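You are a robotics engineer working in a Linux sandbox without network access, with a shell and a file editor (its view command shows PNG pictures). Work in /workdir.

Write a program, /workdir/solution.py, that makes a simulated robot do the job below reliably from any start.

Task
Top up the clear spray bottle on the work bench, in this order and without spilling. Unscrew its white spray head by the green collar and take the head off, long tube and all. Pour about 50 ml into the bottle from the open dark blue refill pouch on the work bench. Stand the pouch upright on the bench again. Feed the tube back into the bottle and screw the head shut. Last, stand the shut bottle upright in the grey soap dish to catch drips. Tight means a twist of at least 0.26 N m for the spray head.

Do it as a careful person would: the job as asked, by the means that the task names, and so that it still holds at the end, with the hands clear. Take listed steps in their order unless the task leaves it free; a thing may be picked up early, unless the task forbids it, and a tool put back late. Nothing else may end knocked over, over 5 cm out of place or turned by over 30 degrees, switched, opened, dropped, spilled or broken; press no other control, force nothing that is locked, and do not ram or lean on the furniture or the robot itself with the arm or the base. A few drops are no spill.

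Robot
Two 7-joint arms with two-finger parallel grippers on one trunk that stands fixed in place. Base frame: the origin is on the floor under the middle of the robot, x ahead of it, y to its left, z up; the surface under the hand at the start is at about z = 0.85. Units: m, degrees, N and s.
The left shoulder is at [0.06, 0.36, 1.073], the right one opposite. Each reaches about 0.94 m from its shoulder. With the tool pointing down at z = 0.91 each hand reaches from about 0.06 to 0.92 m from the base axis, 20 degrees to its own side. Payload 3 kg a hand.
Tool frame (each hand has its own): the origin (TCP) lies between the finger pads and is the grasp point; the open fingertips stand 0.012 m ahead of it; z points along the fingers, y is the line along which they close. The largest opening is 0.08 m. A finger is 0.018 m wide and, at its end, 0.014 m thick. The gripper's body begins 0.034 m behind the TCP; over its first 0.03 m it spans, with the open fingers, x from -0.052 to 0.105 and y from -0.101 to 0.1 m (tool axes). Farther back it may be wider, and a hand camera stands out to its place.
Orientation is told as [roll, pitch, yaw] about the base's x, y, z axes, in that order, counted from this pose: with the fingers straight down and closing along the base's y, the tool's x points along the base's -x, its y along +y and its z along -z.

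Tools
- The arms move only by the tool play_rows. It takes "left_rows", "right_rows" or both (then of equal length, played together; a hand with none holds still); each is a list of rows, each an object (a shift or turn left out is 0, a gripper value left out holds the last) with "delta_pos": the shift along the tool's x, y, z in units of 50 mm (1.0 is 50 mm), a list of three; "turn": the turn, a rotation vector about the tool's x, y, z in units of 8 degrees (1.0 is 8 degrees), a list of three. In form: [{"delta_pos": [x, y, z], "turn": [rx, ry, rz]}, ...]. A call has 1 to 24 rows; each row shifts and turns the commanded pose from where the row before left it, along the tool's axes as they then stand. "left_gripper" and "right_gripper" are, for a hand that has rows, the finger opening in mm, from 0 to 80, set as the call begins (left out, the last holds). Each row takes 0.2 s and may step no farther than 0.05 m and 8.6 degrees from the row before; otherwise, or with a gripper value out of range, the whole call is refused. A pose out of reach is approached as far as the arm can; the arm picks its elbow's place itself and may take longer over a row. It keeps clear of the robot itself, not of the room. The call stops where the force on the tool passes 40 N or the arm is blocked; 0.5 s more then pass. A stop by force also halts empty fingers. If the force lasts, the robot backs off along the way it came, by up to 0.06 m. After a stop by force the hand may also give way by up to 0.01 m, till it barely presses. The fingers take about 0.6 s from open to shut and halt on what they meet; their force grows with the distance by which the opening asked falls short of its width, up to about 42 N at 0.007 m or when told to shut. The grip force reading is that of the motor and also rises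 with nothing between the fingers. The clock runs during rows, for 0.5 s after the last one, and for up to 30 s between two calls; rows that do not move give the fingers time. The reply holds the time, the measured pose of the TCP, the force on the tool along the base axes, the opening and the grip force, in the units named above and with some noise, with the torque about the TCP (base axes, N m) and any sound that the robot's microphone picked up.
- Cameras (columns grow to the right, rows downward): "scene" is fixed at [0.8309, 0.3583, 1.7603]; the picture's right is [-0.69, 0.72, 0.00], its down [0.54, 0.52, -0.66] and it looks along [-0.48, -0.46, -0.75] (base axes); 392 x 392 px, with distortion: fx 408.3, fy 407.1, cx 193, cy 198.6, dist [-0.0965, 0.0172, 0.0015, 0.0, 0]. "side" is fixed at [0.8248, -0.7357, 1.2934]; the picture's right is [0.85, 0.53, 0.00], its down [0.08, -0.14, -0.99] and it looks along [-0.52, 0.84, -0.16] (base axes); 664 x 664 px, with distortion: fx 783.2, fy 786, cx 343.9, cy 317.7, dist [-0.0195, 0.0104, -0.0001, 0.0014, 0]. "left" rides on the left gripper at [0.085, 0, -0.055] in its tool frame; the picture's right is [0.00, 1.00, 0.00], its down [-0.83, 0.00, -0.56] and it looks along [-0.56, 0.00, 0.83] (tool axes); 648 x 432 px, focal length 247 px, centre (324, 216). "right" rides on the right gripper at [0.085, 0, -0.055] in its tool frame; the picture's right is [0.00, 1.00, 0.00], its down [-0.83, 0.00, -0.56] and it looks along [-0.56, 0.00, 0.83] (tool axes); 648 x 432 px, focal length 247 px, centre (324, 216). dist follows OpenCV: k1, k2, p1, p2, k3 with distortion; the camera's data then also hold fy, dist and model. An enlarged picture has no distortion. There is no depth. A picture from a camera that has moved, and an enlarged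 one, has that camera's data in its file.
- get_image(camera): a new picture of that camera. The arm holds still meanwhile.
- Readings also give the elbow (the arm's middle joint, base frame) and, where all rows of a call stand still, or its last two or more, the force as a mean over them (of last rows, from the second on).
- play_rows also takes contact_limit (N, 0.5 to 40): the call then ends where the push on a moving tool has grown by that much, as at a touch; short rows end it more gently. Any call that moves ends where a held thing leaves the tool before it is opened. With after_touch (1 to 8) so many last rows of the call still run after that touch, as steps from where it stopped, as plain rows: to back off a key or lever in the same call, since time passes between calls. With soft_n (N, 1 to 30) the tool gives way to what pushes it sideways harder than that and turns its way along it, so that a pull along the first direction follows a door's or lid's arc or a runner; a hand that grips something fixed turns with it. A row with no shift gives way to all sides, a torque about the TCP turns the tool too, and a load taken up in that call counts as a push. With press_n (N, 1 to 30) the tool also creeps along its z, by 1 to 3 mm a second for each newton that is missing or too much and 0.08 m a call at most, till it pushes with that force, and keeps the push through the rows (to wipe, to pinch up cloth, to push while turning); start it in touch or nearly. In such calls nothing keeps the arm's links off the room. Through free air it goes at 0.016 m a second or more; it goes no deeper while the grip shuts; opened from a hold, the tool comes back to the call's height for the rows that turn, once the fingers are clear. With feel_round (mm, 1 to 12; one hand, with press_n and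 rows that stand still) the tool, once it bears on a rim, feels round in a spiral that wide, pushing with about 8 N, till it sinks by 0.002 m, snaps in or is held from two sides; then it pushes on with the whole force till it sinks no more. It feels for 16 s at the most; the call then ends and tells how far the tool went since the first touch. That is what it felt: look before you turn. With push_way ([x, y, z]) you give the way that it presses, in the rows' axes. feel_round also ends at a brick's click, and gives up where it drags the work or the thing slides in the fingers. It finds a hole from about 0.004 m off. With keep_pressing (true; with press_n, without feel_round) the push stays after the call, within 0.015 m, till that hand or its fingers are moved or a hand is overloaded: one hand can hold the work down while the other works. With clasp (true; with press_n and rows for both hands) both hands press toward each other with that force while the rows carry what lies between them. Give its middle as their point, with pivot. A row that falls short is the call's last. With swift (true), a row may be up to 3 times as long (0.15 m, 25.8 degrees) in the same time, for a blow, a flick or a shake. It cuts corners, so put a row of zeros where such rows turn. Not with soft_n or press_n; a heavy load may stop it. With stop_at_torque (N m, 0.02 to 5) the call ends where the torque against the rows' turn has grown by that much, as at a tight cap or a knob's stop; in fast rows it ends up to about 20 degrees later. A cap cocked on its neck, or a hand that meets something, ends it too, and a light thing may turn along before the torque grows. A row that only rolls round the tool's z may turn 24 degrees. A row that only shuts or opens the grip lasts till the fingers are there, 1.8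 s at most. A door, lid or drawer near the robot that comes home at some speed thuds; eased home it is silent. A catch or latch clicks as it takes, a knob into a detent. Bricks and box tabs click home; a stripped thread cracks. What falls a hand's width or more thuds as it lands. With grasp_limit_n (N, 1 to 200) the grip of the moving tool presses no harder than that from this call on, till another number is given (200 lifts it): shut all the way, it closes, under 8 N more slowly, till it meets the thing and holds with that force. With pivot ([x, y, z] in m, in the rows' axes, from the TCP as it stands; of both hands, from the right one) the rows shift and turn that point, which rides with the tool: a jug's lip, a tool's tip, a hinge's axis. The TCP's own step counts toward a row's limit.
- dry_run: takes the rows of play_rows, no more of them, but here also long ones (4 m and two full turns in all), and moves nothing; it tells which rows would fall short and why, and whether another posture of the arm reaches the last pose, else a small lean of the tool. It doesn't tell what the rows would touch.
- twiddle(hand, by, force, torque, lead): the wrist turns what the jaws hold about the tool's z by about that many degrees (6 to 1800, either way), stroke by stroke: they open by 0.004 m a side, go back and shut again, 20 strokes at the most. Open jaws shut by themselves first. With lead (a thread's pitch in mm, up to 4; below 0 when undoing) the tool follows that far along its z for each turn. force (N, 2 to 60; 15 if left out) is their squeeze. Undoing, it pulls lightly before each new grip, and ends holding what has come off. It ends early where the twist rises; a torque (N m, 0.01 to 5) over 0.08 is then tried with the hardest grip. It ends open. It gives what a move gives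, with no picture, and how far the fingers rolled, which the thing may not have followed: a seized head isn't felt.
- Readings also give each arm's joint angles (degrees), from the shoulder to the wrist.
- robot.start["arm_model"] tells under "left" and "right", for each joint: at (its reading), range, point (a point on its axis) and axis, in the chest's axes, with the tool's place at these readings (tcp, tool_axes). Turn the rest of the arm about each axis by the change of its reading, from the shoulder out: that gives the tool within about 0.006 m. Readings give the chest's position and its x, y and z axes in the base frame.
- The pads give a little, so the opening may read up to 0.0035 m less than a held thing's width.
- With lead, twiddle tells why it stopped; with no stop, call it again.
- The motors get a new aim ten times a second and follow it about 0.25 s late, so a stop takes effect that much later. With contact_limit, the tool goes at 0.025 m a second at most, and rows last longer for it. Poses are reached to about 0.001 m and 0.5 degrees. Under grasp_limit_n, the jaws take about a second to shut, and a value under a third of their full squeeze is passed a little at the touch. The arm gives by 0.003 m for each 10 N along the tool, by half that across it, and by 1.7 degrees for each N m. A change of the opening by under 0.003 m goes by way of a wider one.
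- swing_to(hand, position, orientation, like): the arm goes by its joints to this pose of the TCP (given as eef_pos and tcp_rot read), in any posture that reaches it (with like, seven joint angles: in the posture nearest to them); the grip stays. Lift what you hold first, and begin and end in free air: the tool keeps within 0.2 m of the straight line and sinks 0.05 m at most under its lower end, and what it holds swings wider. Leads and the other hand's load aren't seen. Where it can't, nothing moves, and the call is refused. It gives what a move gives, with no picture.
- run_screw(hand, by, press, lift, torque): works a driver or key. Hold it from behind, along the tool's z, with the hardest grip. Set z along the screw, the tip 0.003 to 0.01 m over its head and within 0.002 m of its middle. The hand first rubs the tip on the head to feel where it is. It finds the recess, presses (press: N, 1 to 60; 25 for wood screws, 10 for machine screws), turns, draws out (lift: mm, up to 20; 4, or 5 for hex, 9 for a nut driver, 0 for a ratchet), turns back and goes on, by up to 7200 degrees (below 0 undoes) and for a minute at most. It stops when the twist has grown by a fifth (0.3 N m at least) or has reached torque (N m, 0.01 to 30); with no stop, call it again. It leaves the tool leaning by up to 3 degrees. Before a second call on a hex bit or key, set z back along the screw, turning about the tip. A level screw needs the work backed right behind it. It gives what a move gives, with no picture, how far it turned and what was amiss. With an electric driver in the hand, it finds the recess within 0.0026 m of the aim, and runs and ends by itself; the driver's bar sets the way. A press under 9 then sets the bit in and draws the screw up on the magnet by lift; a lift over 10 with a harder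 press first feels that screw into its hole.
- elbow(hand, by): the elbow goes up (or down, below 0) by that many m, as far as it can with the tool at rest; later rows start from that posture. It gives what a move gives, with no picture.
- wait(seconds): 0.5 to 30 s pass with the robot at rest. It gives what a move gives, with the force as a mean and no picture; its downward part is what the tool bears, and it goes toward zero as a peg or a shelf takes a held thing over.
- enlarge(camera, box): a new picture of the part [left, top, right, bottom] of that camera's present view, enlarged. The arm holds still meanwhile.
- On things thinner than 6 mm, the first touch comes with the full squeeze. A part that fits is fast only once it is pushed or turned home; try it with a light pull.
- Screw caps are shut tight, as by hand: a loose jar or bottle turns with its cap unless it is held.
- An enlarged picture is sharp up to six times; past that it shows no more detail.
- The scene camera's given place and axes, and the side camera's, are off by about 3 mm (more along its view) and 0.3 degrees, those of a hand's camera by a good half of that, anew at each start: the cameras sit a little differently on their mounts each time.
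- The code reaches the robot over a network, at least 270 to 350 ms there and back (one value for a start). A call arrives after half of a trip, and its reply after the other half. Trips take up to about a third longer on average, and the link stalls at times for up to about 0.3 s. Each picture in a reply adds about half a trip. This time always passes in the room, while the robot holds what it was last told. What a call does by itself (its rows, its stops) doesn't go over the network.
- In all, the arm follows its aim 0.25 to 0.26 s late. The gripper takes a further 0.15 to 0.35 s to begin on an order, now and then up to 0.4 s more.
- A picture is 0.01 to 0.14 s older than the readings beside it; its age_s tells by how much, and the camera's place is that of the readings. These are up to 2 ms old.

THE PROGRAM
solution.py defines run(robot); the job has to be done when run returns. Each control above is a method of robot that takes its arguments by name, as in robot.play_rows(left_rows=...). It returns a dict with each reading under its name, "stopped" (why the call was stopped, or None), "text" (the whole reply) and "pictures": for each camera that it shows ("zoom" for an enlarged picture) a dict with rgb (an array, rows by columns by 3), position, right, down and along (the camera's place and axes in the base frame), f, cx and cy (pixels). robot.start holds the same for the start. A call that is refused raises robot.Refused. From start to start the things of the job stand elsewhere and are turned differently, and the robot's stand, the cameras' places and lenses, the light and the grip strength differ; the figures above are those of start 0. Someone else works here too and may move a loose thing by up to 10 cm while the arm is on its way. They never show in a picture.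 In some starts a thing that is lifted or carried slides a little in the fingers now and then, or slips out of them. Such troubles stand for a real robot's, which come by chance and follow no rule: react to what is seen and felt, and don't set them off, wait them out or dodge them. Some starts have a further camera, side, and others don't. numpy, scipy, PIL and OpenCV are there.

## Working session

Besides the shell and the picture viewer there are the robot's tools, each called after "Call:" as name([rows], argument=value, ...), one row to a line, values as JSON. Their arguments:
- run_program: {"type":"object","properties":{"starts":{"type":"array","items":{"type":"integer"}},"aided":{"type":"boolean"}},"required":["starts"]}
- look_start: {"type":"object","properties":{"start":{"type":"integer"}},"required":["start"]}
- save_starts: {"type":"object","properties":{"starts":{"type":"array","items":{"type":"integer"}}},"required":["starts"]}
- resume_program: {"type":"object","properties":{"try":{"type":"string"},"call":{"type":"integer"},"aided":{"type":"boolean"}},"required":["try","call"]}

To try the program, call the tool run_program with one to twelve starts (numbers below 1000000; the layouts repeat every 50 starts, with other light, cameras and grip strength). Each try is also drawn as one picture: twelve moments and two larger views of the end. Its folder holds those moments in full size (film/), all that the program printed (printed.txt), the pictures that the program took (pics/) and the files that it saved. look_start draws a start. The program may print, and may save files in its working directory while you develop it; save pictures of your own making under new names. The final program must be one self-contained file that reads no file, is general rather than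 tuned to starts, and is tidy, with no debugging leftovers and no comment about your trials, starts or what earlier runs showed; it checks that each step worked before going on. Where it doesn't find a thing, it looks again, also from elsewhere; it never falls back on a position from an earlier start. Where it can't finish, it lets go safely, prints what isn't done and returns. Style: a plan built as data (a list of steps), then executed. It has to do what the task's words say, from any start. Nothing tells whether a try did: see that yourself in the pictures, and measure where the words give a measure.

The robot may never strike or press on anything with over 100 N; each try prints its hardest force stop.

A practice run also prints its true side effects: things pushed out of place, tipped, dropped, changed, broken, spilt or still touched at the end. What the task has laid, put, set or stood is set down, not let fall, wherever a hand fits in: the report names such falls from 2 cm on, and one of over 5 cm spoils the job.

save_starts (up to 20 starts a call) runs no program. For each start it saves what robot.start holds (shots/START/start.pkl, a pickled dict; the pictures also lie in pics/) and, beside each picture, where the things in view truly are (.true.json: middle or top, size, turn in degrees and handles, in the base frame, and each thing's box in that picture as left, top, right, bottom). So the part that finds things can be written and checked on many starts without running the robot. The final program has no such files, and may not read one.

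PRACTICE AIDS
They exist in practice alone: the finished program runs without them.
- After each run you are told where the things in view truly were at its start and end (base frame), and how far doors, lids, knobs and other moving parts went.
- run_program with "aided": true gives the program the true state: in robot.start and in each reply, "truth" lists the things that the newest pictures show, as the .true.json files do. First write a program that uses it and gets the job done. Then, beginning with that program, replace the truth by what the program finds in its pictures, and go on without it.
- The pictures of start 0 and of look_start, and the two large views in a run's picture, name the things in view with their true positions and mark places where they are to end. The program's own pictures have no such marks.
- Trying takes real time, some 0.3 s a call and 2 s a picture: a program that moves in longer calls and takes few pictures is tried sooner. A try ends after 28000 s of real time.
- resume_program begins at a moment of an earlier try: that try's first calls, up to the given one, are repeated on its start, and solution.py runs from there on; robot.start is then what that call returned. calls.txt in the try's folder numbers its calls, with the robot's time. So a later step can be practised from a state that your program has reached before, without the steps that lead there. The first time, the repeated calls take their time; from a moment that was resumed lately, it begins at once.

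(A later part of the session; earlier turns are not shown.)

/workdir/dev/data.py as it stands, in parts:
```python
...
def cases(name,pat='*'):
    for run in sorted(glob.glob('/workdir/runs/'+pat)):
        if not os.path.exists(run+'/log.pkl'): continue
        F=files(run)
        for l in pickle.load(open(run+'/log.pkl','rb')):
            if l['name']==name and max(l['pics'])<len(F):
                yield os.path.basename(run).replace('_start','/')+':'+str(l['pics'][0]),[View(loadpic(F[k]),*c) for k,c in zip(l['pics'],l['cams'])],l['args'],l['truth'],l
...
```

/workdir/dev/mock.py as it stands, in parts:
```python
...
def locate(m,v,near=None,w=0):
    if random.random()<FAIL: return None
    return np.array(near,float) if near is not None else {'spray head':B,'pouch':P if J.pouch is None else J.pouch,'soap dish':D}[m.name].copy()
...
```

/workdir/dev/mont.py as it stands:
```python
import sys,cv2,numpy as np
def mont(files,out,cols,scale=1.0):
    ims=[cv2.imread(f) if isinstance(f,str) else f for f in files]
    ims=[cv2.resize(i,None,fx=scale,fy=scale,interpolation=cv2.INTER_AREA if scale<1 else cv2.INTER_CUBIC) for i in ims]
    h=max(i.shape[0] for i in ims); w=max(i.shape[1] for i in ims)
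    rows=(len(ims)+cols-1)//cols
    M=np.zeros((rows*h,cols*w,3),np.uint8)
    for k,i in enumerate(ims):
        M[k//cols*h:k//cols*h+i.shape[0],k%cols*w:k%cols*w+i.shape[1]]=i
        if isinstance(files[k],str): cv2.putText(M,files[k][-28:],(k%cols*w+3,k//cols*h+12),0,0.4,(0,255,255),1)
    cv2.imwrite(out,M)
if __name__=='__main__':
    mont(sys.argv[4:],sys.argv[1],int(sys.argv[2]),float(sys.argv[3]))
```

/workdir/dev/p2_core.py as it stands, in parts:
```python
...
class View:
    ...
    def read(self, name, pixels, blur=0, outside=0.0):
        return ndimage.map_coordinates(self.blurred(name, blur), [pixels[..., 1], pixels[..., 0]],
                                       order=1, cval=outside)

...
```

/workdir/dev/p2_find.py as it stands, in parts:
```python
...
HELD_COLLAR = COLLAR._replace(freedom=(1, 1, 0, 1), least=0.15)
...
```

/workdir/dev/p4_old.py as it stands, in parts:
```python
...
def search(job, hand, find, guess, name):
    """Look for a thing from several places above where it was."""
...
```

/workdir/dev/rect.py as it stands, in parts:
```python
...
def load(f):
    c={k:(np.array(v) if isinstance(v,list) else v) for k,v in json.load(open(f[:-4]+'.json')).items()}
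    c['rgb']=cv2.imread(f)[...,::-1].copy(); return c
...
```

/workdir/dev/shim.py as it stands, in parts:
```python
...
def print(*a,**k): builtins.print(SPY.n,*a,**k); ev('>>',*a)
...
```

```bash
cd /workdir/dev; cat ed.py mk.sh shim.py t_held.py ev.py; ls ../ ../runs 2>/dev/null | head -60; df -h /workdir | tail -1
```

```text
def sub(f,a,b,n=1):
    s=open(f).read(); assert s.count(a)>=1,('missing',a[:60]); assert n==0 or s.count(a)==n,('count',s.count(a),a[:60]); open(f,'w').write(s.replace(a,b))
def span(f,a,z,b):
    """replace from the start of a up to (not incl.) z"""
    s=open(f).read(); i=s.index(a); j=s.index(z,i+1) if z else len(s); open(f,'w').write(s[:i]+b+s[j:])
#!/bin/bash
cd /workdir; cat dev/p1_base.py dev/p2_core.py > solution.py; printf '\n\n' >> solution.py; cat dev/p2_find.py dev/p3_rig.py dev/p4_job.py "$@" >> solution.py
python3 - <<'P'
import re; s=open('/workdir/solution.py').read(); s=re.sub(r'\n{4,}','\n\n\n',s); open('/workdir/solution.py','w').write(s); compile(s,'s','exec'); print(s.count('\n'),'lines')
P


# ======================= development shim =======================
import pickle
LOG=[]; TR={}; EV=open('events.txt','w'); PIC=[0]
import builtins
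def ev(*a): builtins.print(*a,file=EV,flush=True)
def print(*a,**k): builtins.print(SPY.n,*a,**k); ev('>>',*a)
class Spy:
    def __init__(s,r): s.r=r; s.start=r.start; s.Refused=r.Refused; s.n=0; s.note(r.start)
    def note(s,x):
        t=x.get('truth')
        if t:
            for o in (t['things'] if isinstance(t,dict) else t): TR[o['name']]=o
    def __getattr__(s,name):
        def f(**k):
            x=getattr(s.r,name)(**k); s.n+=1; s.note(x)
            if name=='dry_run': ev(s.n,'dry',x['text'][:100].replace('\n',' '))
            elif name=='wait': ev(s.n,'wait',*[f"{h[0].upper()} F{x[h+'_mean force']} T{x[h+'_torque']}" for h in HANDS])
            elif name in('play_rows','elbow'):
                hs=[h for h in HANDS if h+'_rows' in k or k.get('hand')==h]
                ev(s.n,x['time'],{a:b for a,b in k.items() if 'rows' not in a},*[f"{h[0].upper()} {x[h+'_eef_pos']} F{x[h+'_wrist_force']} T{x[h+'_torque']} w{x[h+'_width']} g{x[h+'_grip_force']} q{np.round(x[h+'_joint angles']).astype(int).tolist()}" for h in hs],'STOP '+x['stopped'] if x['stopped'] else '',
                   {a:b for a,b in x.items() if not a.startswith(('left','right','chest','text','truth','pictures','time','stopped')) and b is not None} or '',
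                   '|',*[f"{n[-5:]}{TR[n]['centre']} y{TR[n].get('yaw')} t{TR[n].get('tilt')}" for n in ('spray bottle','spray head','open refill pouch','soap dish') if n in TR and 'centre' in TR[n]])
            return x
        return f
def log(name,vs,a):
    LOG.append(dict(name=name,pics=[v.n for v in vs],args=pickle.loads(pickle.dumps(a)),truth=dict(TR),cams=[(v.bal,v.off) for v in vs])); pickle.dump(LOG,open('log.pkl','wb'))
_view=Camera.view
def view(s,p):
    v=_view(s,p); v.n=PIC[0]; PIC[0]+=1; v.bal=s.balance; v.off=s.offset; return v
Camera.view=view
KIND=[(HEAD,'head','spray head'),(LOOSE_HEAD,'loose','spray head'),(COLLAR,'collar','spray head'),(HELD_COLLAR,'held','spray head'),(POUCH,'pouch','open refill pouch'),(DISH,'dish','soap dish'),(BOTTLE,'bottle','spray bottle'),(NECK,'neck','spray bottle'),(TUBE_TIP,'tip','spray bottle')]
_locate=locate
def locate(model,views,near=None,*a):
    kind,N=[k[1:] for k in KIND if k[0] is model][0]; log(kind,views,(near,)+a)
    r=_locate(model,views,near,*a); t,s=locate.last; e=''
    if N in TR and 'centre' in TR[N]: e='err',np.round((t[:2]-TR[N]['centre'][:2])*1000,1).tolist(),round(float(wrap(t[2]-TR[N].get('yaw',0))))
    ev('SEE',kind,[v.n for v in views],np.round(t,4).tolist(),round(float(s),2),'NONE' if r is None else '',*e); return r
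_fs=find_seat
def find_seat(v,*a):
    log('lip',[v],a)
    try: return _fs(v,*a)
    finally: ev('SEE seat',v.n,np.round(find_seat.last[0]*[1,1000,1000],1).tolist(),round(float(find_seat.last[1]),2))
_sn=shows_nozzle
def shows_nozzle(v,h):
    log('nozzle',[v],(h,)); r=_sn(v,h); k=shows_nozzle.last.argmax(); ev('SEE nozzle',v.n,round(float(shows_nozzle.last.max()),2),k//11*3-66,k%11-5); return r
_ll=liquid_level
def liquid_level(v,b): log('level',[v],(b,)); r=_ll(v,b); ev('SEE level',v.n,round(r*ML_PER_METRE,1)); return r
_pouring=pouring
def _wrapstep(f):
    def g(job):
        ev('==',f.__name__,SPY.n)
        pickle.dump({k:(v.__dict__ if k=='room' and v else v) for k,v in job.__dict__.items() if k not in('rig','holds','views')}|dict(holds={h:v and v.opening for h,v in job.holds.items()},pose=job.rig.pose,axes=job.rig.axes,cams={h:(c.balance,c.offset) for h,c in job.rig.camera.items()}),open(f'job_{SPY.n}.pkl','wb'))
        return f(job)
    g.name=f.__name__; return g
WEIGH=0
PLAN[:]=[(n,[_wrapstep(f) for f in fs]) for n,fs in PLAN]
_run=run
def run(robot):
    global SPY
    SPY=Spy(robot); _run(SPY)
exec(open('/workdir/dev/data.py').read())
out=[]
for n,V,a,T,l in cases('held','02*'):
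    locate(HELD_COLLAR,V,*a); r,s=locate.last; H=T['spray head']; e=1000*(r[3]-(H['centre'][2]-0.999))
    print(n,'%.1f s%.2f prior %.0f t%d'%(e,s,1000*(a[0][3]-(H['centre'][2]-0.999)),H['tilt']),end=' | ')
    for v in V: out.append((-abs(e),label(crop(v,draw(v,[placed(HELD_COLLAR.parts[0][1],r)]),point(r,0.229+r[3]),0.04,250),n+' %.1f'%e)))
mont([o[1] for o in sorted(out,key=lambda o:o[0])[:12]],'/workdir/tmp/held.png',6)
import sys,re,glob
# ev.py run from to [fields]  : compact events. fields: F force, T torque, q joints, b,h,p,d truths
run=glob.glob('/workdir/runs/'+sys.argv[1].replace('/','_start'))[0]; a,b=int(sys.argv[2]),int(sys.argv[3]); fl=sys.argv[4] if len(sys.argv)>4 else 'F'
n=0
for l in open(run+'/events.txt'):
    w=l.split()
    if w and w[0].isdigit(): n=int(w[0])
    if not a<=n<=b: continue
    for k,p in dict(F=r' F\[.*?\]',T=r' T\[.*?\]',q=r' q\[.*?\]',b=r' ottle\[.*?\] y\S+ t\S+',h=r'  head\[.*?\] y\S+ t\S+',p=r' pouch\[.*?\] y\S+ t\S+',d=r'  dish\[.*?\] y\S+ t\S+',g=r' g-?\d+\.\d+').items():
        if k not in fl: l=re.sub(p,'',l)
    l=re.sub(r'; the commanded pose is now the measured one|\{\} |_gripper|stopped in |\'','',l).replace(', ',','); l=re.sub(r'(?<![0-9])0\.','.',l)
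    print(re.sub(' +',' ',l.strip())[:260])
../:
__pycache__
dev
pics
runs
shots
solution.py
start0
tmp

../runs:
010_start34
011_start30
012_start34
013_start34
014_start1
015_start16
015_start18
015_start37
015_start5
016_start0
016_start12
016_start5
016_start7
017_start7
018_start7
019_start12
020_start0
020_start1
020_start12
020_start16
020_start18
020_start2
020_start20
020_start23
020_start25
020_start37
021_start12
022_start12
023_start12
024_start10
024_start11
024_start12
024_start13
024_start14
024_start15
024_start18
024_start3
024_start4
024_start6
024_start8
024_start9
025_start17
025_start19
025_start21
025_start22
025_start24
025_start26
025_start27
/dev/vda        252G  4.8G   77G   6% /
```

```bash
cd /workdir/dev; cat data.py; time python3 t_held.py; grep -n "contact_limit': 10" -A3 ../runs/026_start25/events.txt | cut -c1-420 | head -30
```

```text
import sys,glob,json,pickle,time,os
sys.path.insert(0,'/workdir/dev')
from mont import mont
exec(''.join(open(f'/workdir/dev/{p}.py').read() for p in('p1_base','p2_core','p2_find')))
np.set_printoptions(suppress=True,precision=1,linewidth=180)
def loadpic(f):
    c={k:(np.array(v) if isinstance(v,list) else v) for k,v in json.load(open(f[:-4]+'.json')).items()}
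    c['rgb']=cv2.imread(f)[...,::-1].copy(); return c
def files(run): return sorted([f for f in glob.glob(run+'/pics/*.png') if '/000_' not in f],key=lambda f:int(os.path.basename(f).split('_')[0]))
def cases(name,pat='*'):
    for run in sorted(glob.glob('/workdir/runs/'+pat)):
        if not os.path.exists(run+'/log.pkl'): continue
        F=files(run)
        for l in pickle.load(open(run+'/log.pkl','rb')):
            if l['name']==name and max(l['pics'])<len(F):
                yield os.path.basename(run).replace('_start','/')+':'+str(l['pics'][0]),[View(loadpic(F[k]),*c) for k,c in zip(l['pics'],l['cams'])],l['args'],l['truth'],l
def starts(rng=range(40)):
    for s in rng:
        d=pickle.load(open(f'/workdir/shots/{s}/start.pkl','rb')); T={}
        for f in glob.glob(f'/workdir/shots/{s}/pics/*.true.json'):
            for t in json.load(open(f))['things']: T[t['name']]=t
        V=[Camera(d['pictures'][h],np.array(d[h+'_eef_pos']),Rotation.from_euler('xyz',d[h+'_tcp_rot'],degrees=True).as_matrix()*[-1,1,-1]).view(d['pictures'][h]) for h in HANDS]
        yield f's{s}',V,(),T,None
def xyy(T,n): return np.r_[T[n]['centre'][:2],T[n]['yaw']]
def bgr(v): return np.uint8(np.clip(v.rgb[...,::-1]*115,0,255)).copy()
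def draw(v,shapes,im=None,col=(0,0,255),hull=True):
    im=bgr(v) if im is None else im
    for s in shapes:
        p=np.int32(v.project(s)*16); cv2.polylines(im,[cv2.convexHull(p) if hull else p],hull,col,1,cv2.LINE_AA,4)
    return im
def crop(v,im,P,half,size=300):
    u=v.project(P); r=half*v.focal/((P-v.position)@v.axes[2]); k=size/2/r
    return cv2.warpAffine(im,np.array([[k,0,size/2-k*u[0]],[0,k,size/2-k*u[1]]]),(size,size),flags=cv2.INTER_CUBIC)
def label(im,t): cv2.putText(im,t,(3,12),0,0.4,(0,255,255),1); return im
020/0:52 3.0 s0.43 prior -1 t0 | 020/1:52 2.1 s0.43 prior -0 t0 | 020/12:53 -117.4 s0.19 prior -42 t62 | 020/12:63 -32.8 s0.12 prior -34 t54 | 020/12:73 -108.8 s0.18 prior -43 t62 | 020/12:83 -115.5 s0.19 prior -42 t61 | 020/12:93 -32.7 s0.12 prior -33 t54 | 020/12:103 -32.9 s0.12 prior -34 t54 | 020/16:55 1.9 s0.44 prior -1 t0 | 020/18:55 2.3 s0.43 prior -1 t0 | 020/2:52 0.4 s0.43 prior -2 t0 | 020/20:52 1.3 s0.41 prior -0 t0 | 020/23:59 1.0 s0.41 prior 1 t2 | 020/25:70 0.7 s0.46 prior -0 t0 | 020/37:52 2.9 s0.42 prior -1 t0 | 021/12:14 1.1 s0.46 prior -0 t2 | 024/10:55 0.8 s0.42 prior -0 t0 | 024/11:55 1.0 s0.43 prior -2 t0 | 024/12:49 1.4 s0.41 prior -1 t0 | 024/13:49 2.1 s0.44 prior -0 t0 | 024/14:52 2.1 s0.41 prior -2 t0 | 024/15:52 1.3 s0.44 prior -1 t0 | 024/18:74 2.3 s0.44 prior 2 t2 | 024/3:49 0.7 s0.41 prior 0 t0 | 024/4:52 1.3 s0.45 prior 11 t0 | 024/6:52 1.9 s0.45 prior -1 t0 | 024/8:52 1.3 s0.44 prior -1 t0 | 024/9:52 1.2 s0.42 prior -1 t0 | 025/17:55 1.5 s0.42 prior -1 t0 | 025/19:51 -0.2 s0.41 prior -1 t2 | 025/21:55 0.8 s0.45 prior -1 t0 | 025/22:57 1.9 s0.45 prior 1 t0 | 025/26:52 1.5 s0.45 prior -1 t0 | 025/27:52 2.2 s0.39 prior -1 t0 | 025/28:50 2.1 s0.44 prior -2 t0 | 025/29:52 0.5 s0.43 prior -1 t0 | 025/30:65 1.2 s0.39 prior -1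 t0 | 025/31:54 2.5 s0.38 prior -2 t0 | 025/9:60 1.4 s0.45 prior -0 t0 | 026/16:55 1.3 s0.41 prior -3 t0 | 026/24:52 1.9 s0.44 prior -2 t0 | 026/25:56 0.6 s0.44 prior -1 t0 | 026/25:62 0.5 s0.43 prior -2 t0 | 026/25:68 1.3 s0.43 prior -1 t0 | 026/25:74 0.8 s0.46 prior -2 t0 | 026/25:80 0.6 s0.45 prior -2 t0 | 026/25:86 1.0 s0.42 prior -2 t0 | 026/32:49 0.8 s0.38 prior -2 t1 | 026/34:52 1.6 s0.44 prior -3 t0 | 026/35:49 -7.7 s0.23 prior -5 t0 | 026/36:52 1.4 s0.45 prior -3 t0 | 026/38:52 0.2 s0.43 prior -2 t0 | 026/39:52 1.3 s0.43 prior -5 t1 | 026/5:55 1.2 s0.42 prior -2 t0 | 026/7:54 1.1 s0.47 prior -3 t1 | 57:52 121.4 {'contact_limit': 10} L [0.4515, 0.0497, 1.0837] F[-1.5, 1.1, -1.4] T[0.35, 0.14, 0.01] w0.0321 g36.9 q[13, -20, 19, 157, 151, 55, 25] STOP stopped in row 7 (left hand): the force on the tool changed by as much as was asked; the commanded pose now lies on the row's line, as far along as the tool got  | ottle[0.452, 0.05, 0.973] y-119.0 t0  head[0.452, 0.049, 1.004] y-10.0 t0 pouch[0.36, -0.423, 0.975] y80
58-53 123.1 {} L [0.4528, 0.049, 1.0813] F[-2.3, 3.0, 3.2] T[0.27, 0.19, -0.01] w0.0321 g37.0 q[13, -19, 19, 157, 151, 55, 24]   | ottle[0.452, 0.049, 0.971] y-119.0 t1  head[0.453, 0.048, 1.002] y-10.0 t1 pouch[0.36, -0.423, 0.975] y80.0 t0  dish[0.377, 0.211, 0.862] y-41.0 t0
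59-54 124.5 {'left_gripper': 48, 'grasp_limit_n': 200} L [0.4538, 0.0488, 1.0799] F[-0.2, -0.2, -0.2] T[-0.01, 0.01, -0.01] w0.0482 g0.1 q[13, -19, 19, 157, 151, 56, 24]   | ottle[0.452, 0.05, 0.973] y-119.0 t0  head[0.452, 0.05, 1.004] y-10.0 t0 pouch[0.36, -0.423, 0.975] y80.0 t0  dish[0.377, 0.211, 0.862] y-41.0 t0
60-55 126.8 {} L [0.4074, 0.1156, 1.0791] F[0.6, 0.8, 0.1] T[0.01, -0.02, -0.01] w0.0482 g0.1 q[13, -34, 14, 171, 144, 58, 30]   | ottle[0.452, 0.05, 0.973] y-119.0 t0  head[0.452, 0.05, 1.004] y-10.0 t0 pouch[0.36, -0.423, 0.975] y80.0 t0  dish[0.377, 0.211, 0.862] y-41.0 t0
--
99:94 215.9 {'contact_limit': 10} L [0.451, 0.0495, 1.0851] F[2.1, 0.6, -1.0] T[-0.01, -0.11, 0.01] w0.0327 g36.6 q[16, -20, 17, 158, 151, 55, 24] STOP stopped in row 8 (left hand): the force on the tool changed by as much as was asked; the commanded pose now lies on the row's line, as far along as the tool got  | ottle[0.452, 0.05, 0.97] y-119.0 t0  head[0.451, 0.05, 1.004] y-91.0 t0 pouch[0.36, -0.423, 0.975] y80.0
100-95 217.6 {} L [0.4515, 0.049, 1.0843] F[0.4, 1.4, 2.8] T[0.27, 0.04, 0.0] w0.0327 g36.9 q[16, -20, 17, 157, 151, 54, 24]   | ottle[0.452, 0.05, 0.97] y-119.0 t0  head[0.452, 0.049, 1.003] y-91.0 t0 pouch[0.36, -0.423, 0.975] y80.0 t0  dish[0.377, 0.211, 0.862] y-41.0 t0
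101-96 219.2 {'left_gripper': 48, 'grasp_limit_n': 200} L [0.4513, 0.0487, 1.084] F[0.5, -0.1, 0.3] T[0.03, -0.02, 0.0] w0.0474 g0.1 q[16, -20, 17, 157, 151, 54, 24]   | ottle[0.452, 0.05, 0.971] y-119.0 t3  head[0.451, 0.048, 1.004] y-92.0 t3 pouch[0.36, -0.423, 0.975] y80.0 t0  dish[0.377, 0.211, 0.862] y-41.0 t0
102-97 221.3 {} L [0.4064, 0.1138, 1.0846] F[0.2, 0.2, 0.1] T[0.0, 0.04, 0.01] w0.0474 g0.1 q[16, -35, 12, 170, 144, 56, 30]   | ottle[0.451, 0.05, 0.97] y-119.0 t3  head[0.45, 0.048, 1.004] y-92.0 t3 pouch[0.36, -0.423, 0.975] y80.0 t0  dish[0.377, 0.211, 0.862] y-41.0 t0
--
109:104 240.5 {'contact_limit': 10} L [0.4527, 0.0401, 1.1143] F[-0.3, -1.2, -0.1] T[-0.01, 0.01, 0.02] w0.0326 g37.0 q[21, -22, 13, 155, 150, 49, 26]   | ottle[0.456, 0.048, 0.972] y-119.0 t3  head[0.45, 0.045, 1.036] y-13.0 t2 pouch[0.36, -0.423, 0.975] y80.0 t0  dish[0.377, 0.211, 0.862] y-41.0 t0
110-== take_head_off 104
111-105 246.2 {} L [0.4505, 0.0412, 1.3465] F[-1.1, -0.1, -0.9] T[0.03, -0.01, 0.03] w0.0326 g36.5 q[29, -35, 9, 135, 123, 22, 61]   | ottle[0.456, 0.048, 0.972] y-119.0 t3  head[0.447, 0.046, 1.268] y-13.0 t2 pouch[0.36, -0.423, 0.975] y80.0 t0  dish[0.377, 0.211, 0.862] y-41.0 t0
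112-106 250.7 {} L [0.426, 0.2312, 1.3442] F[0.1, -0.1, 0.1] T[0.0, -0.01, 0.0] w0.032 g37.5 q[39, -24, -43, 123, 68, 110, 75]   | ottle[0.456, 0.048, 0.972] y-119.0 t3  head[0.429, 0.237, 1.266] y-71.0 t2 pouch[0.36, -0.423, 0.975] y80.0 t0  dish[0.377, 0.211, 0.862] y-41.0 t0
real	0m16.390s
user	0m16.478s
sys	0m0.124s
```

```bash
cd /workdir/dev; python3 ev.py 026/25 42 114 Fbh | cut -c1-230
```

```text
42 98.8 {right: 80} R [.451,-.0295,.9596] F[.2,-.1,.4] w.0801 | ottle[.45,.05,.969] y-89.0 t0 head[.45,.049,.999] y-89.0 t0
SEE collar [9] [.4509,.0498,270.3343,.0] .51 err [.9,.8] -1
44 101.9 {right: 80} R [.4509,.0315,.9606] F[.4,-.6,-.1] w.0801 | ottle[.45,.05,.969] y-89.0 t0 head[.45,.049,.999] y-89.0 t0
45 104.1 {right: 0,grasp_limit_n: 35} R [.4508,.0313,.9607] F[.8,.4,-.5] w.0492 | ottle[.451,.05,.969] y-89.0 t0 head[.451,.049,.999] y-89.0 t0
46 105.7 R [.4527,.0311,.9606] F[.4,.4,.3] w.0492 | ottle[.451,.05,.969] y-84.0 t0 head[.451,.049,.999] y-84.0 t0
47 108.3 L [.5017,.1106,1.0793] F[.1,-.9,-.2] w.0483 | ottle[.451,.05,.969] y-84.0 t0 head[.451,.049,.999] y-84.0 t0
SEE collar [10] [.4521,.0493,275.3343,.0] .47 err [1.1,.3] -1
49 111.7 {left: 48} L [.453,.0501,1.0784] F[-.4,.3,.6] w.0483 | ottle[.451,.05,.969] y-84.0 t0 head[.451,.049,.999] y-84.0 t0
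50 113.5 {left: 0,grasp_limit_n: 200} L [.4523,.0499,1.0785] F[-1.2,.1,.7] w.0321 | ottle[.451,.05,.969] y-84.0 t0 head[.451,.049,.999] y-84.0 t0
51 119.2 {stop_at_torque: .8} L [.4517,.0502,1.0795] F[-2.0,.6,3.9] w.0321 R [.442,.0328,.961] F[1.6,-2.2,-.6] w.0492 | ottle[.451,.049,.969] y-119.0 t1 head[.452,.049,1.0] y-10.0 t1
52 121.4 {contact_limit: 10} L [.4515,.0497,1.0837] F[-1.5,1.1,-1.4] w.0321 STOP row 7 (left hand): the force on the tool changed by as much as was asked; the commanded pose now lies on the rows line,as far along as the tool got |
53 123.1 L [.4528,.049,1.0813] F[-2.3,3.0,3.2] w.0321 | ottle[.452,.049,.971] y-119.0 t1 head[.453,.048,1.002] y-10.0 t1
54 124.5 {left: 48,grasp_limit_n: 200} L [.4538,.0488,1.0799] F[-.2,-.2,-.2] w.0482 | ottle[.452,.05,.973] y-119.0 t0 head[.452,.05,1.004] y-10.0 t0
55 126.8 L [.4074,.1156,1.0791] F[.6,.8,.1] w.0482 | ottle[.452,.05,.973] y-119.0 t0 head[.452,.05,1.004] y-10.0 t0
56 129.7 R [.4506,.0313,.9637] F[.4,.4,-1.4] w.0492 | ottle[.451,.05,.972] y-89.0 t0 head[.451,.05,1.003] y20.0 t0
57 131.6 {right: 80,grasp_limit_n: 200} R [.4504,.0315,.9637] F[.1,-.1,.4] w.08 | ottle[.451,.05,.969] y-89.0 t0 head[.451,.05,1.0] y20.0 t0
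58 134.7 R [.4517,-.0321,1.0815] F[.9,.7,-1.0] w.08 | ottle[.451,.05,.969] y-89.0 t0 head[.451,.05,1.0] y20.0 t0
59 137.0 L [.4524,.1298,1.0788] F[-.1,.2,-.8] w.0482 | ottle[.451,.05,.969] y-89.0 t0 head[.451,.05,1.0] y20.0 t0
60 138.9 {left: 80} L [.4543,.1255,.9596] F[-.3,.0,-.1] w.0797 | ottle[.451,.05,.969] y-89.0 t0 head[.451,.05,1.0] y20.0 t0
SEE collar [11] [.4502,.0515,379.3343,.001] .49 err [-.8,1.5] -1
62 141.9 {left: 80} L [.4513,.0679,.9599] F[-.4,.4,-.7] w.0797 | ottle[.451,.05,.969] y-89.0 t0 head[.451,.05,1.0] y20.0 t0
63 144.1 {left: 0,grasp_limit_n: 35} L [.4513,.0681,.9599] F[-1.3,.6,.6] w.0496 | ottle[.451,.05,.969] y-89.0 t0 head[.452,.05,1.0] y20.0 t0
64 147.0 L [.4408,.0669,.9599] F[.7,.2,.8] w.0496 | ottle[.45,.052,.969] y-59.0 t0 head[.45,.052,1.0] y50.0 t0
65 149.1 R [.4162,-.0221,1.0826] F[-.1,.2,-.1] w.08 | ottle[.45,.051,.969] y-59.0 t0 head[.45,.052,1.0] y49.0 t0
SEE collar [12] [.4492,.0525,409.3343,.001] .43 err [-.8,.5] 0
67 152.6 {right: 48} R [.4497,.0516,1.0819] F[.5,.7,-.4] w.0479 | ottle[.45,.052,.969] y-59.0 t0 head[.45,.052,1.0] y49.0 t0
68 154.7 {right: 0,grasp_limit_n: 200} R [.4493,.0512,1.0824] F[.8,.1,.5] w.0328 | ottle[.45,.051,.969] y-59.0 t0 head[.45,.052,1.0] y49.0 t0
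69 159.8 {stop_at_torque: .8} L [.4514,.0692,.9601] F[.1,2.6,.6] w.0496 R [.45,.0518,1.0832] F[-2.4,-2.9,4.7] w.0327 | ottle[.45,.051,.969] y-94.0 t0 head[.45,.052,1.001] y120.0 t0
70 162.7 {right: 48,grasp_limit_n: 200} R [.4495,.0509,1.0834] F[.0,-.2,.1] w.0472 | ottle[.449,.05,.969] y-94.0 t0 head[.449,.05,1.001] y119.0 t0
71 164.8 R [.5062,-.0049,1.0817] F[.1,.1,.1] w.0472 | ottle[.449,.05,.969] y-94.0 t0 head[.449,.05,1.001] y119.0 t0
72 167.9 L [.4429,.0672,.9601] F[.5,.0,.3] w.0496 | ottle[.451,.051,.969] y-62.0 t0 head[.451,.051,1.001] y151.0 t0
73 170.0 R [.4723,-.0246,1.0814] F[-.3,-.3,.0] w.0472 | ottle[.451,.051,.969] y-62.0 t0 head[.451,.051,1.001] y151.0 t0
SEE collar [13] [.4493,.0514,511.8343,.0019] .42 err [-1.7,.4] 1
75 173.5 {right: 48} R [.4491,.0512,1.0823] F[.6,.1,-.2] w.0472 | ottle[.451,.051,.969] y-62.0 t0 head[.451,.051,1.001] y151.0 t0
76 175.2 {right: 0,grasp_limit_n: 200} R [.4496,.0514,1.0822] F[1.7,.5,-.7] w.0324 | ottle[.451,.051,.969] y-62.0 t1 head[.45,.051,1.001] y151.0 t1
77 178.3 {stop_at_torque: .8} L [.4527,.0697,.9603] F[-.4,-.2,.1] w.0496 R [.4492,.0522,1.0826] F[1.7,-.4,1.2] w.0326 | ottle[.451,.052,.969] y-94.0 t1 head[.45,.052,1.002] y179.0 t1
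78 180.1 {right: 48,grasp_limit_n: 200} R [.449,.0522,1.0825] F[-.4,-.1,-.7] w.0477 | ottle[.451,.052,.97] y-94.0 t1 head[.45,.052,1.002] y178.0 t1
79 182.2 R [.5054,-.0064,1.0818] F[.1,.0,.7] w.0477 | ottle[.451,.052,.97] y-94.0 t1 head[.451,.052,1.002] y178.0 t1
80 183.8 L [.4508,.0693,.9603] F[1.1,-1.0,.5] w.0496 | ottle[.451,.052,.97] y-89.0 t1 head[.45,.052,1.002] y-177.0 t1
81 185.5 {left: 80,grasp_limit_n: 200} L [.4504,.0693,.9603] F[-.4,-.5,-.3] w.0795 | ottle[.45,.05,.969] y-89.0 t0 head[.45,.05,1.002] y-177.0 t0
82 188.6 L [.4497,.1306,1.0823] F[.2,.3,.3] w.0795 | ottle[.45,.05,.969] y-89.0 t0 head[.45,.05,1.002] y-177.0 t0
83 191.1 R [.4491,-.0282,1.0806] F[.6,.1,.7] w.0477 | ottle[.45,.05,.969] y-89.0 t0 head[.45,.05,1.002] y-177.0 t0
84 193.0 {right: 80} R [.4485,-.0281,.9604] F[.0,-.5,1.0] w.0794 | ottle[.45,.05,.969] y-89.0 t0 head[.45,.05,1.002] y-177.0 t0
SEE collar [14] [.4516,.0496,544.8343,.0024] .51 err [1.6,-.4] 2
86 196.3 {right: 80} R [.4516,.0325,.9612] F[.2,-.1,.6] w.0794 | ottle[.45,.05,.969] y-89.0 t0 head[.45,.05,1.002] y-177.0 t0
87 198.5 {right: 0,grasp_limit_n: 35} R [.4518,.0324,.9612] F[-.4,-.8,-.1] w.0496 | ottle[.452,.05,.969] y-89.0 t0 head[.451,.05,1.002] y-176.0 t0
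88 200.1 R [.453,.0324,.9613] F[-.4,.7,1.0] w.0496 | ottle[.451,.05,.969] y-83.0 t0 head[.451,.05,1.002] y-171.0 t0
89 202.7 L [.5077,.1053,1.0814] F[-.3,.0,-.4] w.0795 | ottle[.451,.05,.969] y-83.0 t0 head[.451,.05,1.002] y-171.0 t0
SEE collar [15] [.4515,.0494,549.8343,.0024] .44 err [.5,-.6] 1
91 206.2 {left: 48} L [.451,.0494,1.0827] F[-.2,-.7,-.3] w.0477 | ottle[.451,.05,.969] y-83.0 t0 head[.451,.05,1.002] y-171.0 t0
92 208.0 {left: 0,grasp_limit_n: 200} L [.4511,.0496,1.0826] F[.1,-.7,-.4] w.0327 | ottle[.451,.05,.969] y-83.0 t0 head[.451,.05,1.002] y-171.0 t0
93 213.5 {stop_at_torque: .8} L [.4515,.0492,1.0839] F[2.1,-1.7,8.1] w.0327 R [.4431,.0343,.9615] F[-3.4,-.5,3.6] w.0496 | ottle[.451,.049,.969] y-118.0 t0 head[.451,.049,1.003] y-91.0 t0
94 215.9 {contact_limit: 10} L [.451,.0495,1.0851] F[2.1,.6,-1.0] w.0327 STOP row 8 (left hand): the force on the tool changed by as much as was asked; the commanded pose now lies on the rows line,as far along as the tool got | ot
95 217.6 L [.4515,.049,1.0843] F[.4,1.4,2.8] w.0327 | ottle[.452,.05,.97] y-119.0 t0 head[.452,.049,1.003] y-91.0 t0
96 219.2 {left: 48,grasp_limit_n: 200} L [.4513,.0487,1.084] F[.5,-.1,.3] w.0474 | ottle[.452,.05,.971] y-119.0 t3 head[.451,.048,1.004] y-92.0 t3
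97 221.3 L [.4064,.1138,1.0846] F[.2,.2,.1] w.0474 | ottle[.451,.05,.97] y-119.0 t3 head[.45,.048,1.004] y-92.0 t3
98 224.2 R [.4524,.0321,.9636] F[-.7,.0,-.5] w.0496 | ottle[.452,.049,.972] y-89.0 t2 head[.452,.047,1.005] y-62.0 t2
99 226.9 L [.4729,.1265,1.0847] F[1.2,.2,-.2] w.0474 | ottle[.452,.048,.971] y-89.0 t2 head[.452,.047,1.005] y-62.0 t2
SEE collar [16] [.4529,.0397,659.8343,.0035] .37 err [.9,-7.3] 2
101 230.5 {left: 48} L [.4532,.039,1.0835] F[-.2,.1,-.3] w.0474 | ottle[.452,.049,.971] y-89.0 t2 head[.452,.047,1.005] y-62.0 t2
102 232.2 {left: 0,grasp_limit_n: 200} L [.4523,.0392,1.0834] F[-2.2,.6,1.3] w.0326 | ottle[.453,.048,.971] y-89.0 t3 head[.454,.046,1.005] y-62.0 t2
103 236.1 {stop_at_torque: .8} L [.4539,.041,1.0853] F[2.1,.6,-.6] w.0326 R [.447,.0336,.9634] F[-2.7,.9,-.5] w.0496 | ottle[.455,.048,.972] y-119.0 t3 head[.451,.046,1.007] y-12.0 t2
104 240.5 {contact_limit: 10} L [.4527,.0401,1.1143] F[-.3,-1.2,-.1] w.0326 | ottle[.456,.048,.972] y-119.0 t3 head[.45,.045,1.036] y-13.0 t2
== take_head_off 104
105 246.2 L [.4505,.0412,1.3465] F[-1.1,-.1,-.9] w.0326 | ottle[.456,.048,.972] y-119.0 t3 head[.447,.046,1.268] y-13.0 t2
106 250.7 L [.426,.2312,1.3442] F[.1,-.1,.1] w.032 | ottle[.456,.048,.972] y-119.0 t3 head[.429,.237,1.266] y-71.0 t2
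107 255.2 L [.4138,.3017,1.1294] F[1.0,.7,.2] w.032 | ottle[.456,.048,.972] y-119.0 t3 head[.418,.305,1.051] y-93.0 t1
108 258.1 R [.4522,.0327,.9623] F[-.5,-.8,-.1] w.0496 | ottle[.452,.049,.97] y-89.0 t3 head[.418,.305,1.051] y-93.0 t1
109 259.7 {right: 80,grasp_limit_n: 200} R [.4523,.0327,.9623] F[.3,-.2,-.2] w.0795 | ottle[.453,.055,.969] y-89.0 t0 head[.418,.305,1.051] y-93.0 t1
110 262.8 R [.4517,-.0388,1.0851] F[.5,.1,-.3] w.0795 | ottle[.453,.055,.969] y-89.0 t0 head[.418,.305,1.051] y-93.0 t1
== hold_head_aside 110
== park_pouch 110
== sight_neck 110
111 265.3 R [.493,-.029,1.1111] F[1.0,-.3,1.0] w.0795 | ottle[.453,.055,.969] y-89.0 t0 head[.418,.305,1.051] y-93.0 t1
113 268.7 R [.4129,-.0293,1.1104] F[-.2,-.2,1.3] w.0795 | ottle[.453,.055,.969] y-89.0 t0 head[.418,.305,1.051] y-93.0 t1
SEE neck [17,18] [.4522,.0547,739.8343,.0] .24 err [-.8,-.3] 109
>> Setback: the bottles neck is not seen where it was expected.
```

```bash
cd /workdir/dev; cat > t_held2.py <<'E'
exec(open('/workdir/dev/data.py').read())
rng=np.random.default_rng(0)
C=[c for c in cases('held','02*') if not c[0].startswith('020/12')]
for name,M in dict(old=HELD_COLLAR,fine=HELD_COLLAR._replace(slacks=(0.002,0.0007)),mid=HELD_COLLAR._replace(slacks=(0.003,0.0015,0.0007))).items():
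    E=[]
    for n,V,a,T,l in C:
        H=T['spray head']
        for k in range(3):
            near=a[0]+np.r_[rng.normal(0,0.002,2),0,rng.uniform(-0.008,0.008)]*(k>0)
            locate(M,V,near,*a[1:]); r,s=locate.last; e=1000*(r[3]-(H['centre'][2]-0.999)); E.append((e,s))
            if abs(e-1.3)>2.5 or s<0.35: print(name,n,k,round(e,1),round(s,2))
    E=np.array(E); print(name,len(E),E.mean(0),E.std(0),E.min(0),E.max(0))
E
time python3 t_held2.py
```

```text
old 026/35:49 0 -7.7 0.23
old 026/35:49 1 -7.7 0.23
old 026/35:49 2 -7.7 0.23
old 147 [1.2 0.4] [1.5 0. ] [-7.7  0.2] [3.  0.5]
fine 147 [1.4 0.4] [0.7 0. ] [-0.2  0.4] [3.  0.5]
mid 147 [1.4 0.4] [0.7 0. ] [-0.2  0.4] [3.  0.5]
real	1m43.142s
user	1m42.365s
sys	0m1.167s
```

```bash
cd /workdir/dev; grep -n "==\|>>" ../runs/026_start39/events.txt | tail -22; n=$(grep "== into_dish" ../runs/026_start39/events.txt | head -1 | awk '{print $3}'); python3 ev.py 026/39 $n $((n+40)) qbd | grep -v "dry every\|dry Dry" | cut -c1-230 | head -40
```

```text
205:== feed_tube 190
214:== seat_collar 198
226:== screw_shut 209
304:== survey 286
313:== into_dish 294
336:>> Setback: the left hand cannot reach its goal.
350:== survey 329
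359:== into_dish 337
382:>> Setback: the left hand cannot reach its goal.
396:== survey 372
405:== into_dish 380
431:>> Setback: the left hand cannot reach its goal.
440:== survey 413
449:== into_dish 421
475:>> Setback: the left hand cannot reach its goal.
484:== survey 454
493:== into_dish 462
518:>> Setback: the left hand cannot reach its goal.
527:== survey 494
536:== into_dish 502
562:>> Setback: the left hand cannot reach its goal.
563:>> Not done: stand the bottle in the soap dish; take the hands away
295 657.7 {right: 80} R [.3797,-.3613,1.4191] w.0801 q[-9,-29,5,94,3,115,-4] | ottle[.449,.055,.969] y-90.0 t0 dish[.625,-.122,.862] y18.0 t0
SEE dish [64] [.6258,-.124,17.7372,.0] .73 err [.8,-2.0] 0
309 667.2 L [.507,.1132,1.0802] w.0795 q[7,23,-1,107,64,118,43] | ottle[.449,.055,.969] y-90.0 t0 dish[.625,-.122,.862] y18.0 t0
SEE collar [65] [.4495,.0553,257.4864,.0] .47 err [.5,1.3] -2
311 670.7 {left: 48} L [.448,.0556,1.0798] w.0476 q[11,16,2,118,68,110,42] | ottle[.449,.055,.969] y-90.0 t0 dish[.625,-.122,.862] y18.0 t0
312 672.3 {left: 0,grasp_limit_n: 200} L [.4481,.0557,1.0798] w.0323 q[11,16,2,118,68,110,42] | ottle[.449,.055,.969] y-90.0 t0 dish[.625,-.122,.862] y18.0 t0
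313 674.4 L [.4477,.0549,1.1197] w.0323 q[11,12,2,118,70,112,46] | ottle[.448,.055,1.009] y-90.0 t0 dish[.625,-.122,.862] y18.0 t0
SEE nozzle 66 .56 30 0
315 679.5 L [.5203,-.0174,1.1198] w.0321 q[20,-5,11,138,132,55,34] | ottle[.521,-.017,1.009] y-26.0 t0 dish[.625,-.122,.862] y18.0 t0
316 681.8 L [.5431,-.0409,1.1186] w.0321 q[22,-2,15,132,163,42,13] | ottle[.543,-.041,1.008] y-6.0 t0 dish[.625,-.122,.862] y18.0 t0
>> Setback: the left hand cannot reach its goal.
317 686.6 {contact_limit: 2.5} L [.5435,-.042,1.0926] w.0321 q[22,1,15,133,164,45,11] | ottle[.544,-.041,.982] y-6.0 t0 dish[.625,-.122,.862] y18.0 t0
318 689.2 {contact_limit: 2.5} L [.5444,-.0418,1.0795] w.0321 q[-5,4,43,133,164,46,8] STOP row 9 (left hand): the force on the tool changed by as much as was asked; the commanded pose now lies on the rows line,as far along as the 
319 691.8 {left: 48,grasp_limit_n: 200} L [.5452,-.0409,1.0798] w.0482 q[-5,4,43,133,164,46,8] | ottle[.545,-.04,.969] y-6.0 t0 dish[.625,-.122,.862] y18.0 t0
320 693.8 L [.4901,.0194,1.0798] w.0482 q[-5,-13,40,149,162,52,20] | ottle[.545,-.04,.969] y-6.0 t0 dish[.625,-.122,.862] y18.0 t0
321 698.2 {left: 80} L [.44,.164,1.3185] w.0799 q[5,-25,-2,120,56,94,81] | ottle[.545,-.04,.969] y-6.0 t0 dish[.625,-.122,.862] y18.0 t0
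322 701.9 {left: 80} L [.3616,.3802,1.4223] w.0799 q[14,-25,-11,87,-5,127,3] | ottle[.545,-.04,.969] y-6.0 t0 dish[.625,-.122,.862] y18.0 t0
324 704.0 {right: 80} R [.3605,-.36,1.4196] w.0801 q[-9,-25,5,89,2,126,-3] | ottle[.545,-.04,.969] y-6.0 t0 dish[.625,-.122,.862] y18.0 t0
326 707.1 {left: 80} L [.3607,.1381,1.4227] w.0799 q[19,-14,10,78,9,124,33] | ottle[.545,-.04,.969] y-6.0 t0 dish[.625,-.122,.862] y18.0 t0
328 710.2 {right: 80} R [.3576,-.1403,1.4202] w.0801 q[-4,-17,26,79,13,125,28] | ottle[.545,-.04,.969] y-6.0 t0 dish[.625,-.122,.862] y18.0 t0
SEE head [67,68,69,70] [.5465,-.0399,342.1772,.0] .41 err [.5,1.1] 0
SEE bottle [67,68,69,70] [.5465,-.038,360.5086,.0] .24 err [1.5,2.0] 7
SEE pouch [67,68,69,70] [.4044,-.4152,79.7696,.0] .41 err [1.4,.8] 0
SEE dish [67,68,69,70] [.6259,-.1218,17.5993,.0] .72 err [.9,.2] 0
== survey 329
330 718.5 {left: 80} L [.3607,.3812,1.4198] w.0799 q[12,-25,-10,88,-4,126,2] | ottle[.545,-.04,.969] y-6.0 t0 dish[.625,-.122,.862] y18.0 t0
332 721.3 {right: 80} R [.3583,-.3612,1.4189] w.0801 q[-7,-25,4,89,2,126,-3] | ottle[.545,-.04,.969] y-6.0 t0 dish[.625,-.122,.862] y18.0 t0
334 724.3 {left: 80} L [.3607,.1433,1.4188] w.0799 q[17,-15,11,80,9,124,32] | ottle[.545,-.04,.969] y-6.0 t0 dish[.625,-.122,.862] y18.0 t0
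```

```bash
cd /workdir/dev; cat > t_dishq.py <<'E'
import re,glob,numpy as np
for run in sorted(glob.glob('/workdir/runs/02[456]*')):
    L=open(run+'/events.txt').read().split('== into_dish')
    if len(L)<2: continue
    L=L[-1].splitlines()
    g=[l for l in L if "'grasp_limit_n': 200" in l]
    out=[]
    for l in g[:1]+g[-1:]:
        m=re.search(r' ([LR]) \[(.*?)\].*q\[(.*?)\]',l); p=np.array(eval(m[2])); q=eval(m[3]); out.append(f"{m[1]} {p[:2].round(2)} q{list(q)}")
    m=re.search(r'ottle.*? y(\S+).*dish.*? y(\S+)',L[-1]) if L else None
    print(run[-11:].replace('_start','/'),*out,m and round((float(m[1])-float(m[2])+90)%180-90))
E
python3 t_dishq.py; python3 - <<'E'
import pickle
d=pickle.load(open('/workdir/shots/0/start.pkl','rb'))
for j in d['arm_model']['left']['joints'] if 'joints' in d['arm_model']['left'] else []: print(j['range'])
E
```

```text
024/10 L [0.45 0.06] q[3, 18, 10, 116, 64, 111, 42] L [ 0.7  -0.07] q[19, 26, 15, 100, 159, 36, 11] None
024/11 L [0.44 0.06] q[4, 15, 9, 119, 65, 110, 42] L [0.48 0.27] q[-8, -24, -3, 163, 108, 74, 38] None
024/12 L [0.45 0.09] q[1, 16, 9, 118, 64, 112, 42] L [ 0.44 -0.03] q[13, -15, 30, 150, 163, 50, 18] None
024/13 L [0.45 0.05] q[-17, -30, 53, 159, 159, 60, 36] L [0.6  0.27] q[-39, -1, 30, 140, 106, 77, 40] None
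024/14 L [0.45 0.05] q[-8, -22, 40, 158, 149, 62, 32] L [ 0.7  -0.08] q[-2, 36, 34, 94, 99, 50, 46] None
024/15 L [0.44 0.05] q[5, 16, 10, 119, 67, 108, 42] L [0.65 0.11] q[4, 8, 9, 127, 123, 60, 35] None
024/18 L [0.44 0.05] q[7, 19, 8, 115, 64, 112, 42] L [0.84 0.1 ] q[9, 36, 4, 85, 118, 50, 47] None
/024/3 L [0.45 0.05] q[4, 5, 10, 134, 84, 94, 41] L [0.61 0.07] q[6, 3, 13, 133, 130, 58, 31] None
/024/4 L [0.45 0.05] q[0, -17, 27, 156, 134, 66, 33] L [ 0.62 -0.03] q[1, 13, 29, 120, 137, 47, 25] None
/024/6 L [0.45 0.09] q[1, 18, 10, 116, 61, 114, 41] L [0.45 0.09] q[1, 18, 10, 116, 61, 114, 41] -42
/024/8 L [0.44 0.04] q[2, -24, 36, 160, 162, 55, 25] L [0.64 0.22] q[-16, 21, 10, 110, 80, 96, 48] None
/024/9 L [0.44 0.13] q[51, -26, -38, 160, 112, 56, 28] L [0.51 0.01] q[59, -7, -28, 143, 144, 51, 21] None
025/17 L [0.45 0.05] q[4, 17, 10, 117, 66, 110, 42] L [0.7  0.07] q[6, 15, 13, 116, 136, 49, 29] None
025/19 L [0.45 0.04] q[-8, -22, 41, 157, 150, 61, 32] L [0.72 0.15] q[-24, 19, 32, 116, 111, 57, 39] None
025/21 L [0.46 0.08] q[10, 20, 0, 113, 62, 117, 41] L [0.53 0.14] q[6, 2, -4, 136, 92, 89, 42] None
025/22 L [0.45 0.05] q[7, 19, 8, 114, 64, 112, 43] L [ 0.65 -0.04] q[18, 16, 11, 116, 136, 49, 29] None
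025/26 L [0.45 0.05] q[-1, -24, 37, 159, 160, 55, 27] L [0.52 0.24] q[-17, 9, 6, 126, 70, 107, 42] None
025/27 L [0.45 0.05] q[3, 20, 13, 113, 62, 112, 43] L [0.71 0.02] q[9, 19, 16, 110, 148, 41, 19] None
025/28 L [0.44 0.07] q[30, -23, 4, 161, 160, 50, 14] L [0.57 0.04] q[25, 4, -6, 133, 116, 68, 38] None
025/29 L [0.45 0.05] q[5, 3, 9, 136, 86, 92, 40] L [ 0.65 -0.09] q[18, 21, 16, 108, 140, 43, 25] None
025/30 L [0.44 0.05] q[11, 16, 4, 118, 67, 111, 42] L [0.66 0.01] q[17, 12, 11, 119, 154, 44, 17] None
025/31 L [0.44 0.05] q[4, -12, 15, 153, 114, 76, 36] L [0.63 0.15] q[-2, 3, 9, 134, 118, 66, 37] None
/025/9 L [0.45 0.13] q[62, -32, -46, 161, 121, 47, 20] L [0.51 0.01] q[70, -8, -38, 143, 143, 51, 20] None
026/16 L [0.57 0.05] q[-11, 1, 32, 138, 128, 61, 31] L [0.67 0.15] q[-20, 34, 24, 95, 71, 94, 55] None
026/24 L [0.45 0.06] q[30, -18, -3, 158, 136, 58, 26] L [0.58 0.01] q[28, 3, -2, 133, 137, 54, 28] None
026/32 L [0.46 0.05] q[-4, -19, 33, 157, 143, 62, 31] L [0.56 0.21] q[-18, -9, 16, 148, 114, 74, 38] None
026/34 L [0.44 0.06] q[4, 16, 9, 118, 65, 110, 42] L [0.64 0.15] q[4, 0, 10, 135, 146, 51, 23] None
026/35 R [0.46 0.06] q[4, 25, 24, 109, 71, 97, 48] R [ 0.57 -0.03] q[-2, 6, 21, 131, 111, 69, 39] None
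026/36 L [0.41 0.05] q[54, -24, -21, 161, 142, 50, 17] L [0.54 0.04] q[52, -5, -26, 142, 136, 55, 26] None
026/38 L [0.45 0.05] q[4, 19, 12, 115, 64, 110, 43] L [0.55 0.17] q[1, -14, 14, 152, 148, 54, 24] None
026/39 -17
/026/5 L [0.43 0.08] q[45, -22, -22, 160, 123, 58, 28] L [0.57 0.21] q[36, -9, -36, 146, 111, 67, 35] None
/026/7 L [0.45 0.05] q[1, -16, 23, 156, 127, 70, 34] L [0.62 0.22] q[-11, 2, 10, 136, 112, 71, 39] None
```

```bash
cd /workdir/dev; cat > t_q5.py <<'E'
import re,glob,pickle,numpy as np
from scipy.spatial.transform import Rotation as R
d=pickle.load(open('/workdir/shots/0/start.pkl','rb')); M=d['arm_model']
print({k:type(v) for k,v in M['left'].items()})
def fk(h,q):
    m=M[h]; A=np.array(m['tool_axes']).T
    for j,a in list(zip(m['joints'],q))[::-1]: A=R.from_rotvec(np.array(j['axis'])*np.radians(a-j['at'])).as_matrix()@A
    return A
print([j['range'] for j in M['left']['joints']])
rows={'L':[],'R':[]}
for run in sorted(glob.glob('/workdir/runs/02[0456]*')):
    for l in open(run+'/events.txt'):
        for m in re.finditer(r' ([LR]) \[(.*?)\].*?q\[(.*?)\]',l):
            p=np.array(eval(m[2])); q=eval(m[3])
            if not 1.06<p[2]<1.16: continue
            h={'L':'left','R':'right'}[m[1]]; z=fk(h,q)[:,2]
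            if abs(z[2])>0.05: continue
            s=1 if h=='left' else -1
            rad=np.degrees(np.arctan2(p[1]-s*.36,p[0]-.06)); hd=np.degrees(np.arctan2(z[1],z[0]))
            rows[m[1]].append((s*(rad-hd),np.hypot(p[1]-s*.36,p[0]-.06),*q))
for h,r in rows.items():
    r=np.array(r)
    for lo in range(-10,110,5):
        for a,b in((0,.56),(.56,1)):
            k=r[(r[:,0]>=lo)&(r[:,0]<lo+5)&(r[:,1]>a)&(r[:,1]<=b)]
            if len(k) and (lo<45 or lo>85): print(h,lo,a,len(k),'q5',k[:,6].min(),k[:,6].max(),'q6',k[:,7].min(),k[:,7].max(),'q4',k[:,5].max(),'q7',k[:,8].min(),k[:,8].max())
E
python3 t_q5.py
```

```text
{'at': <class 'list'>, 'range': <class 'list'>, 'point': <class 'list'>, 'axis': <class 'list'>, 'slides': <class 'list'>, 'tcp': <class 'list'>, 'tool_axes': <class 'list'>}Traceback (most recent call last):
  File "/workdir/dev/t_q5.py", line 9, in <module>
    print([j['range'] for j in M['left']['joints']])
                               ~~~~~~~~~^^^^^^^^^^
KeyError: 'joints'
```

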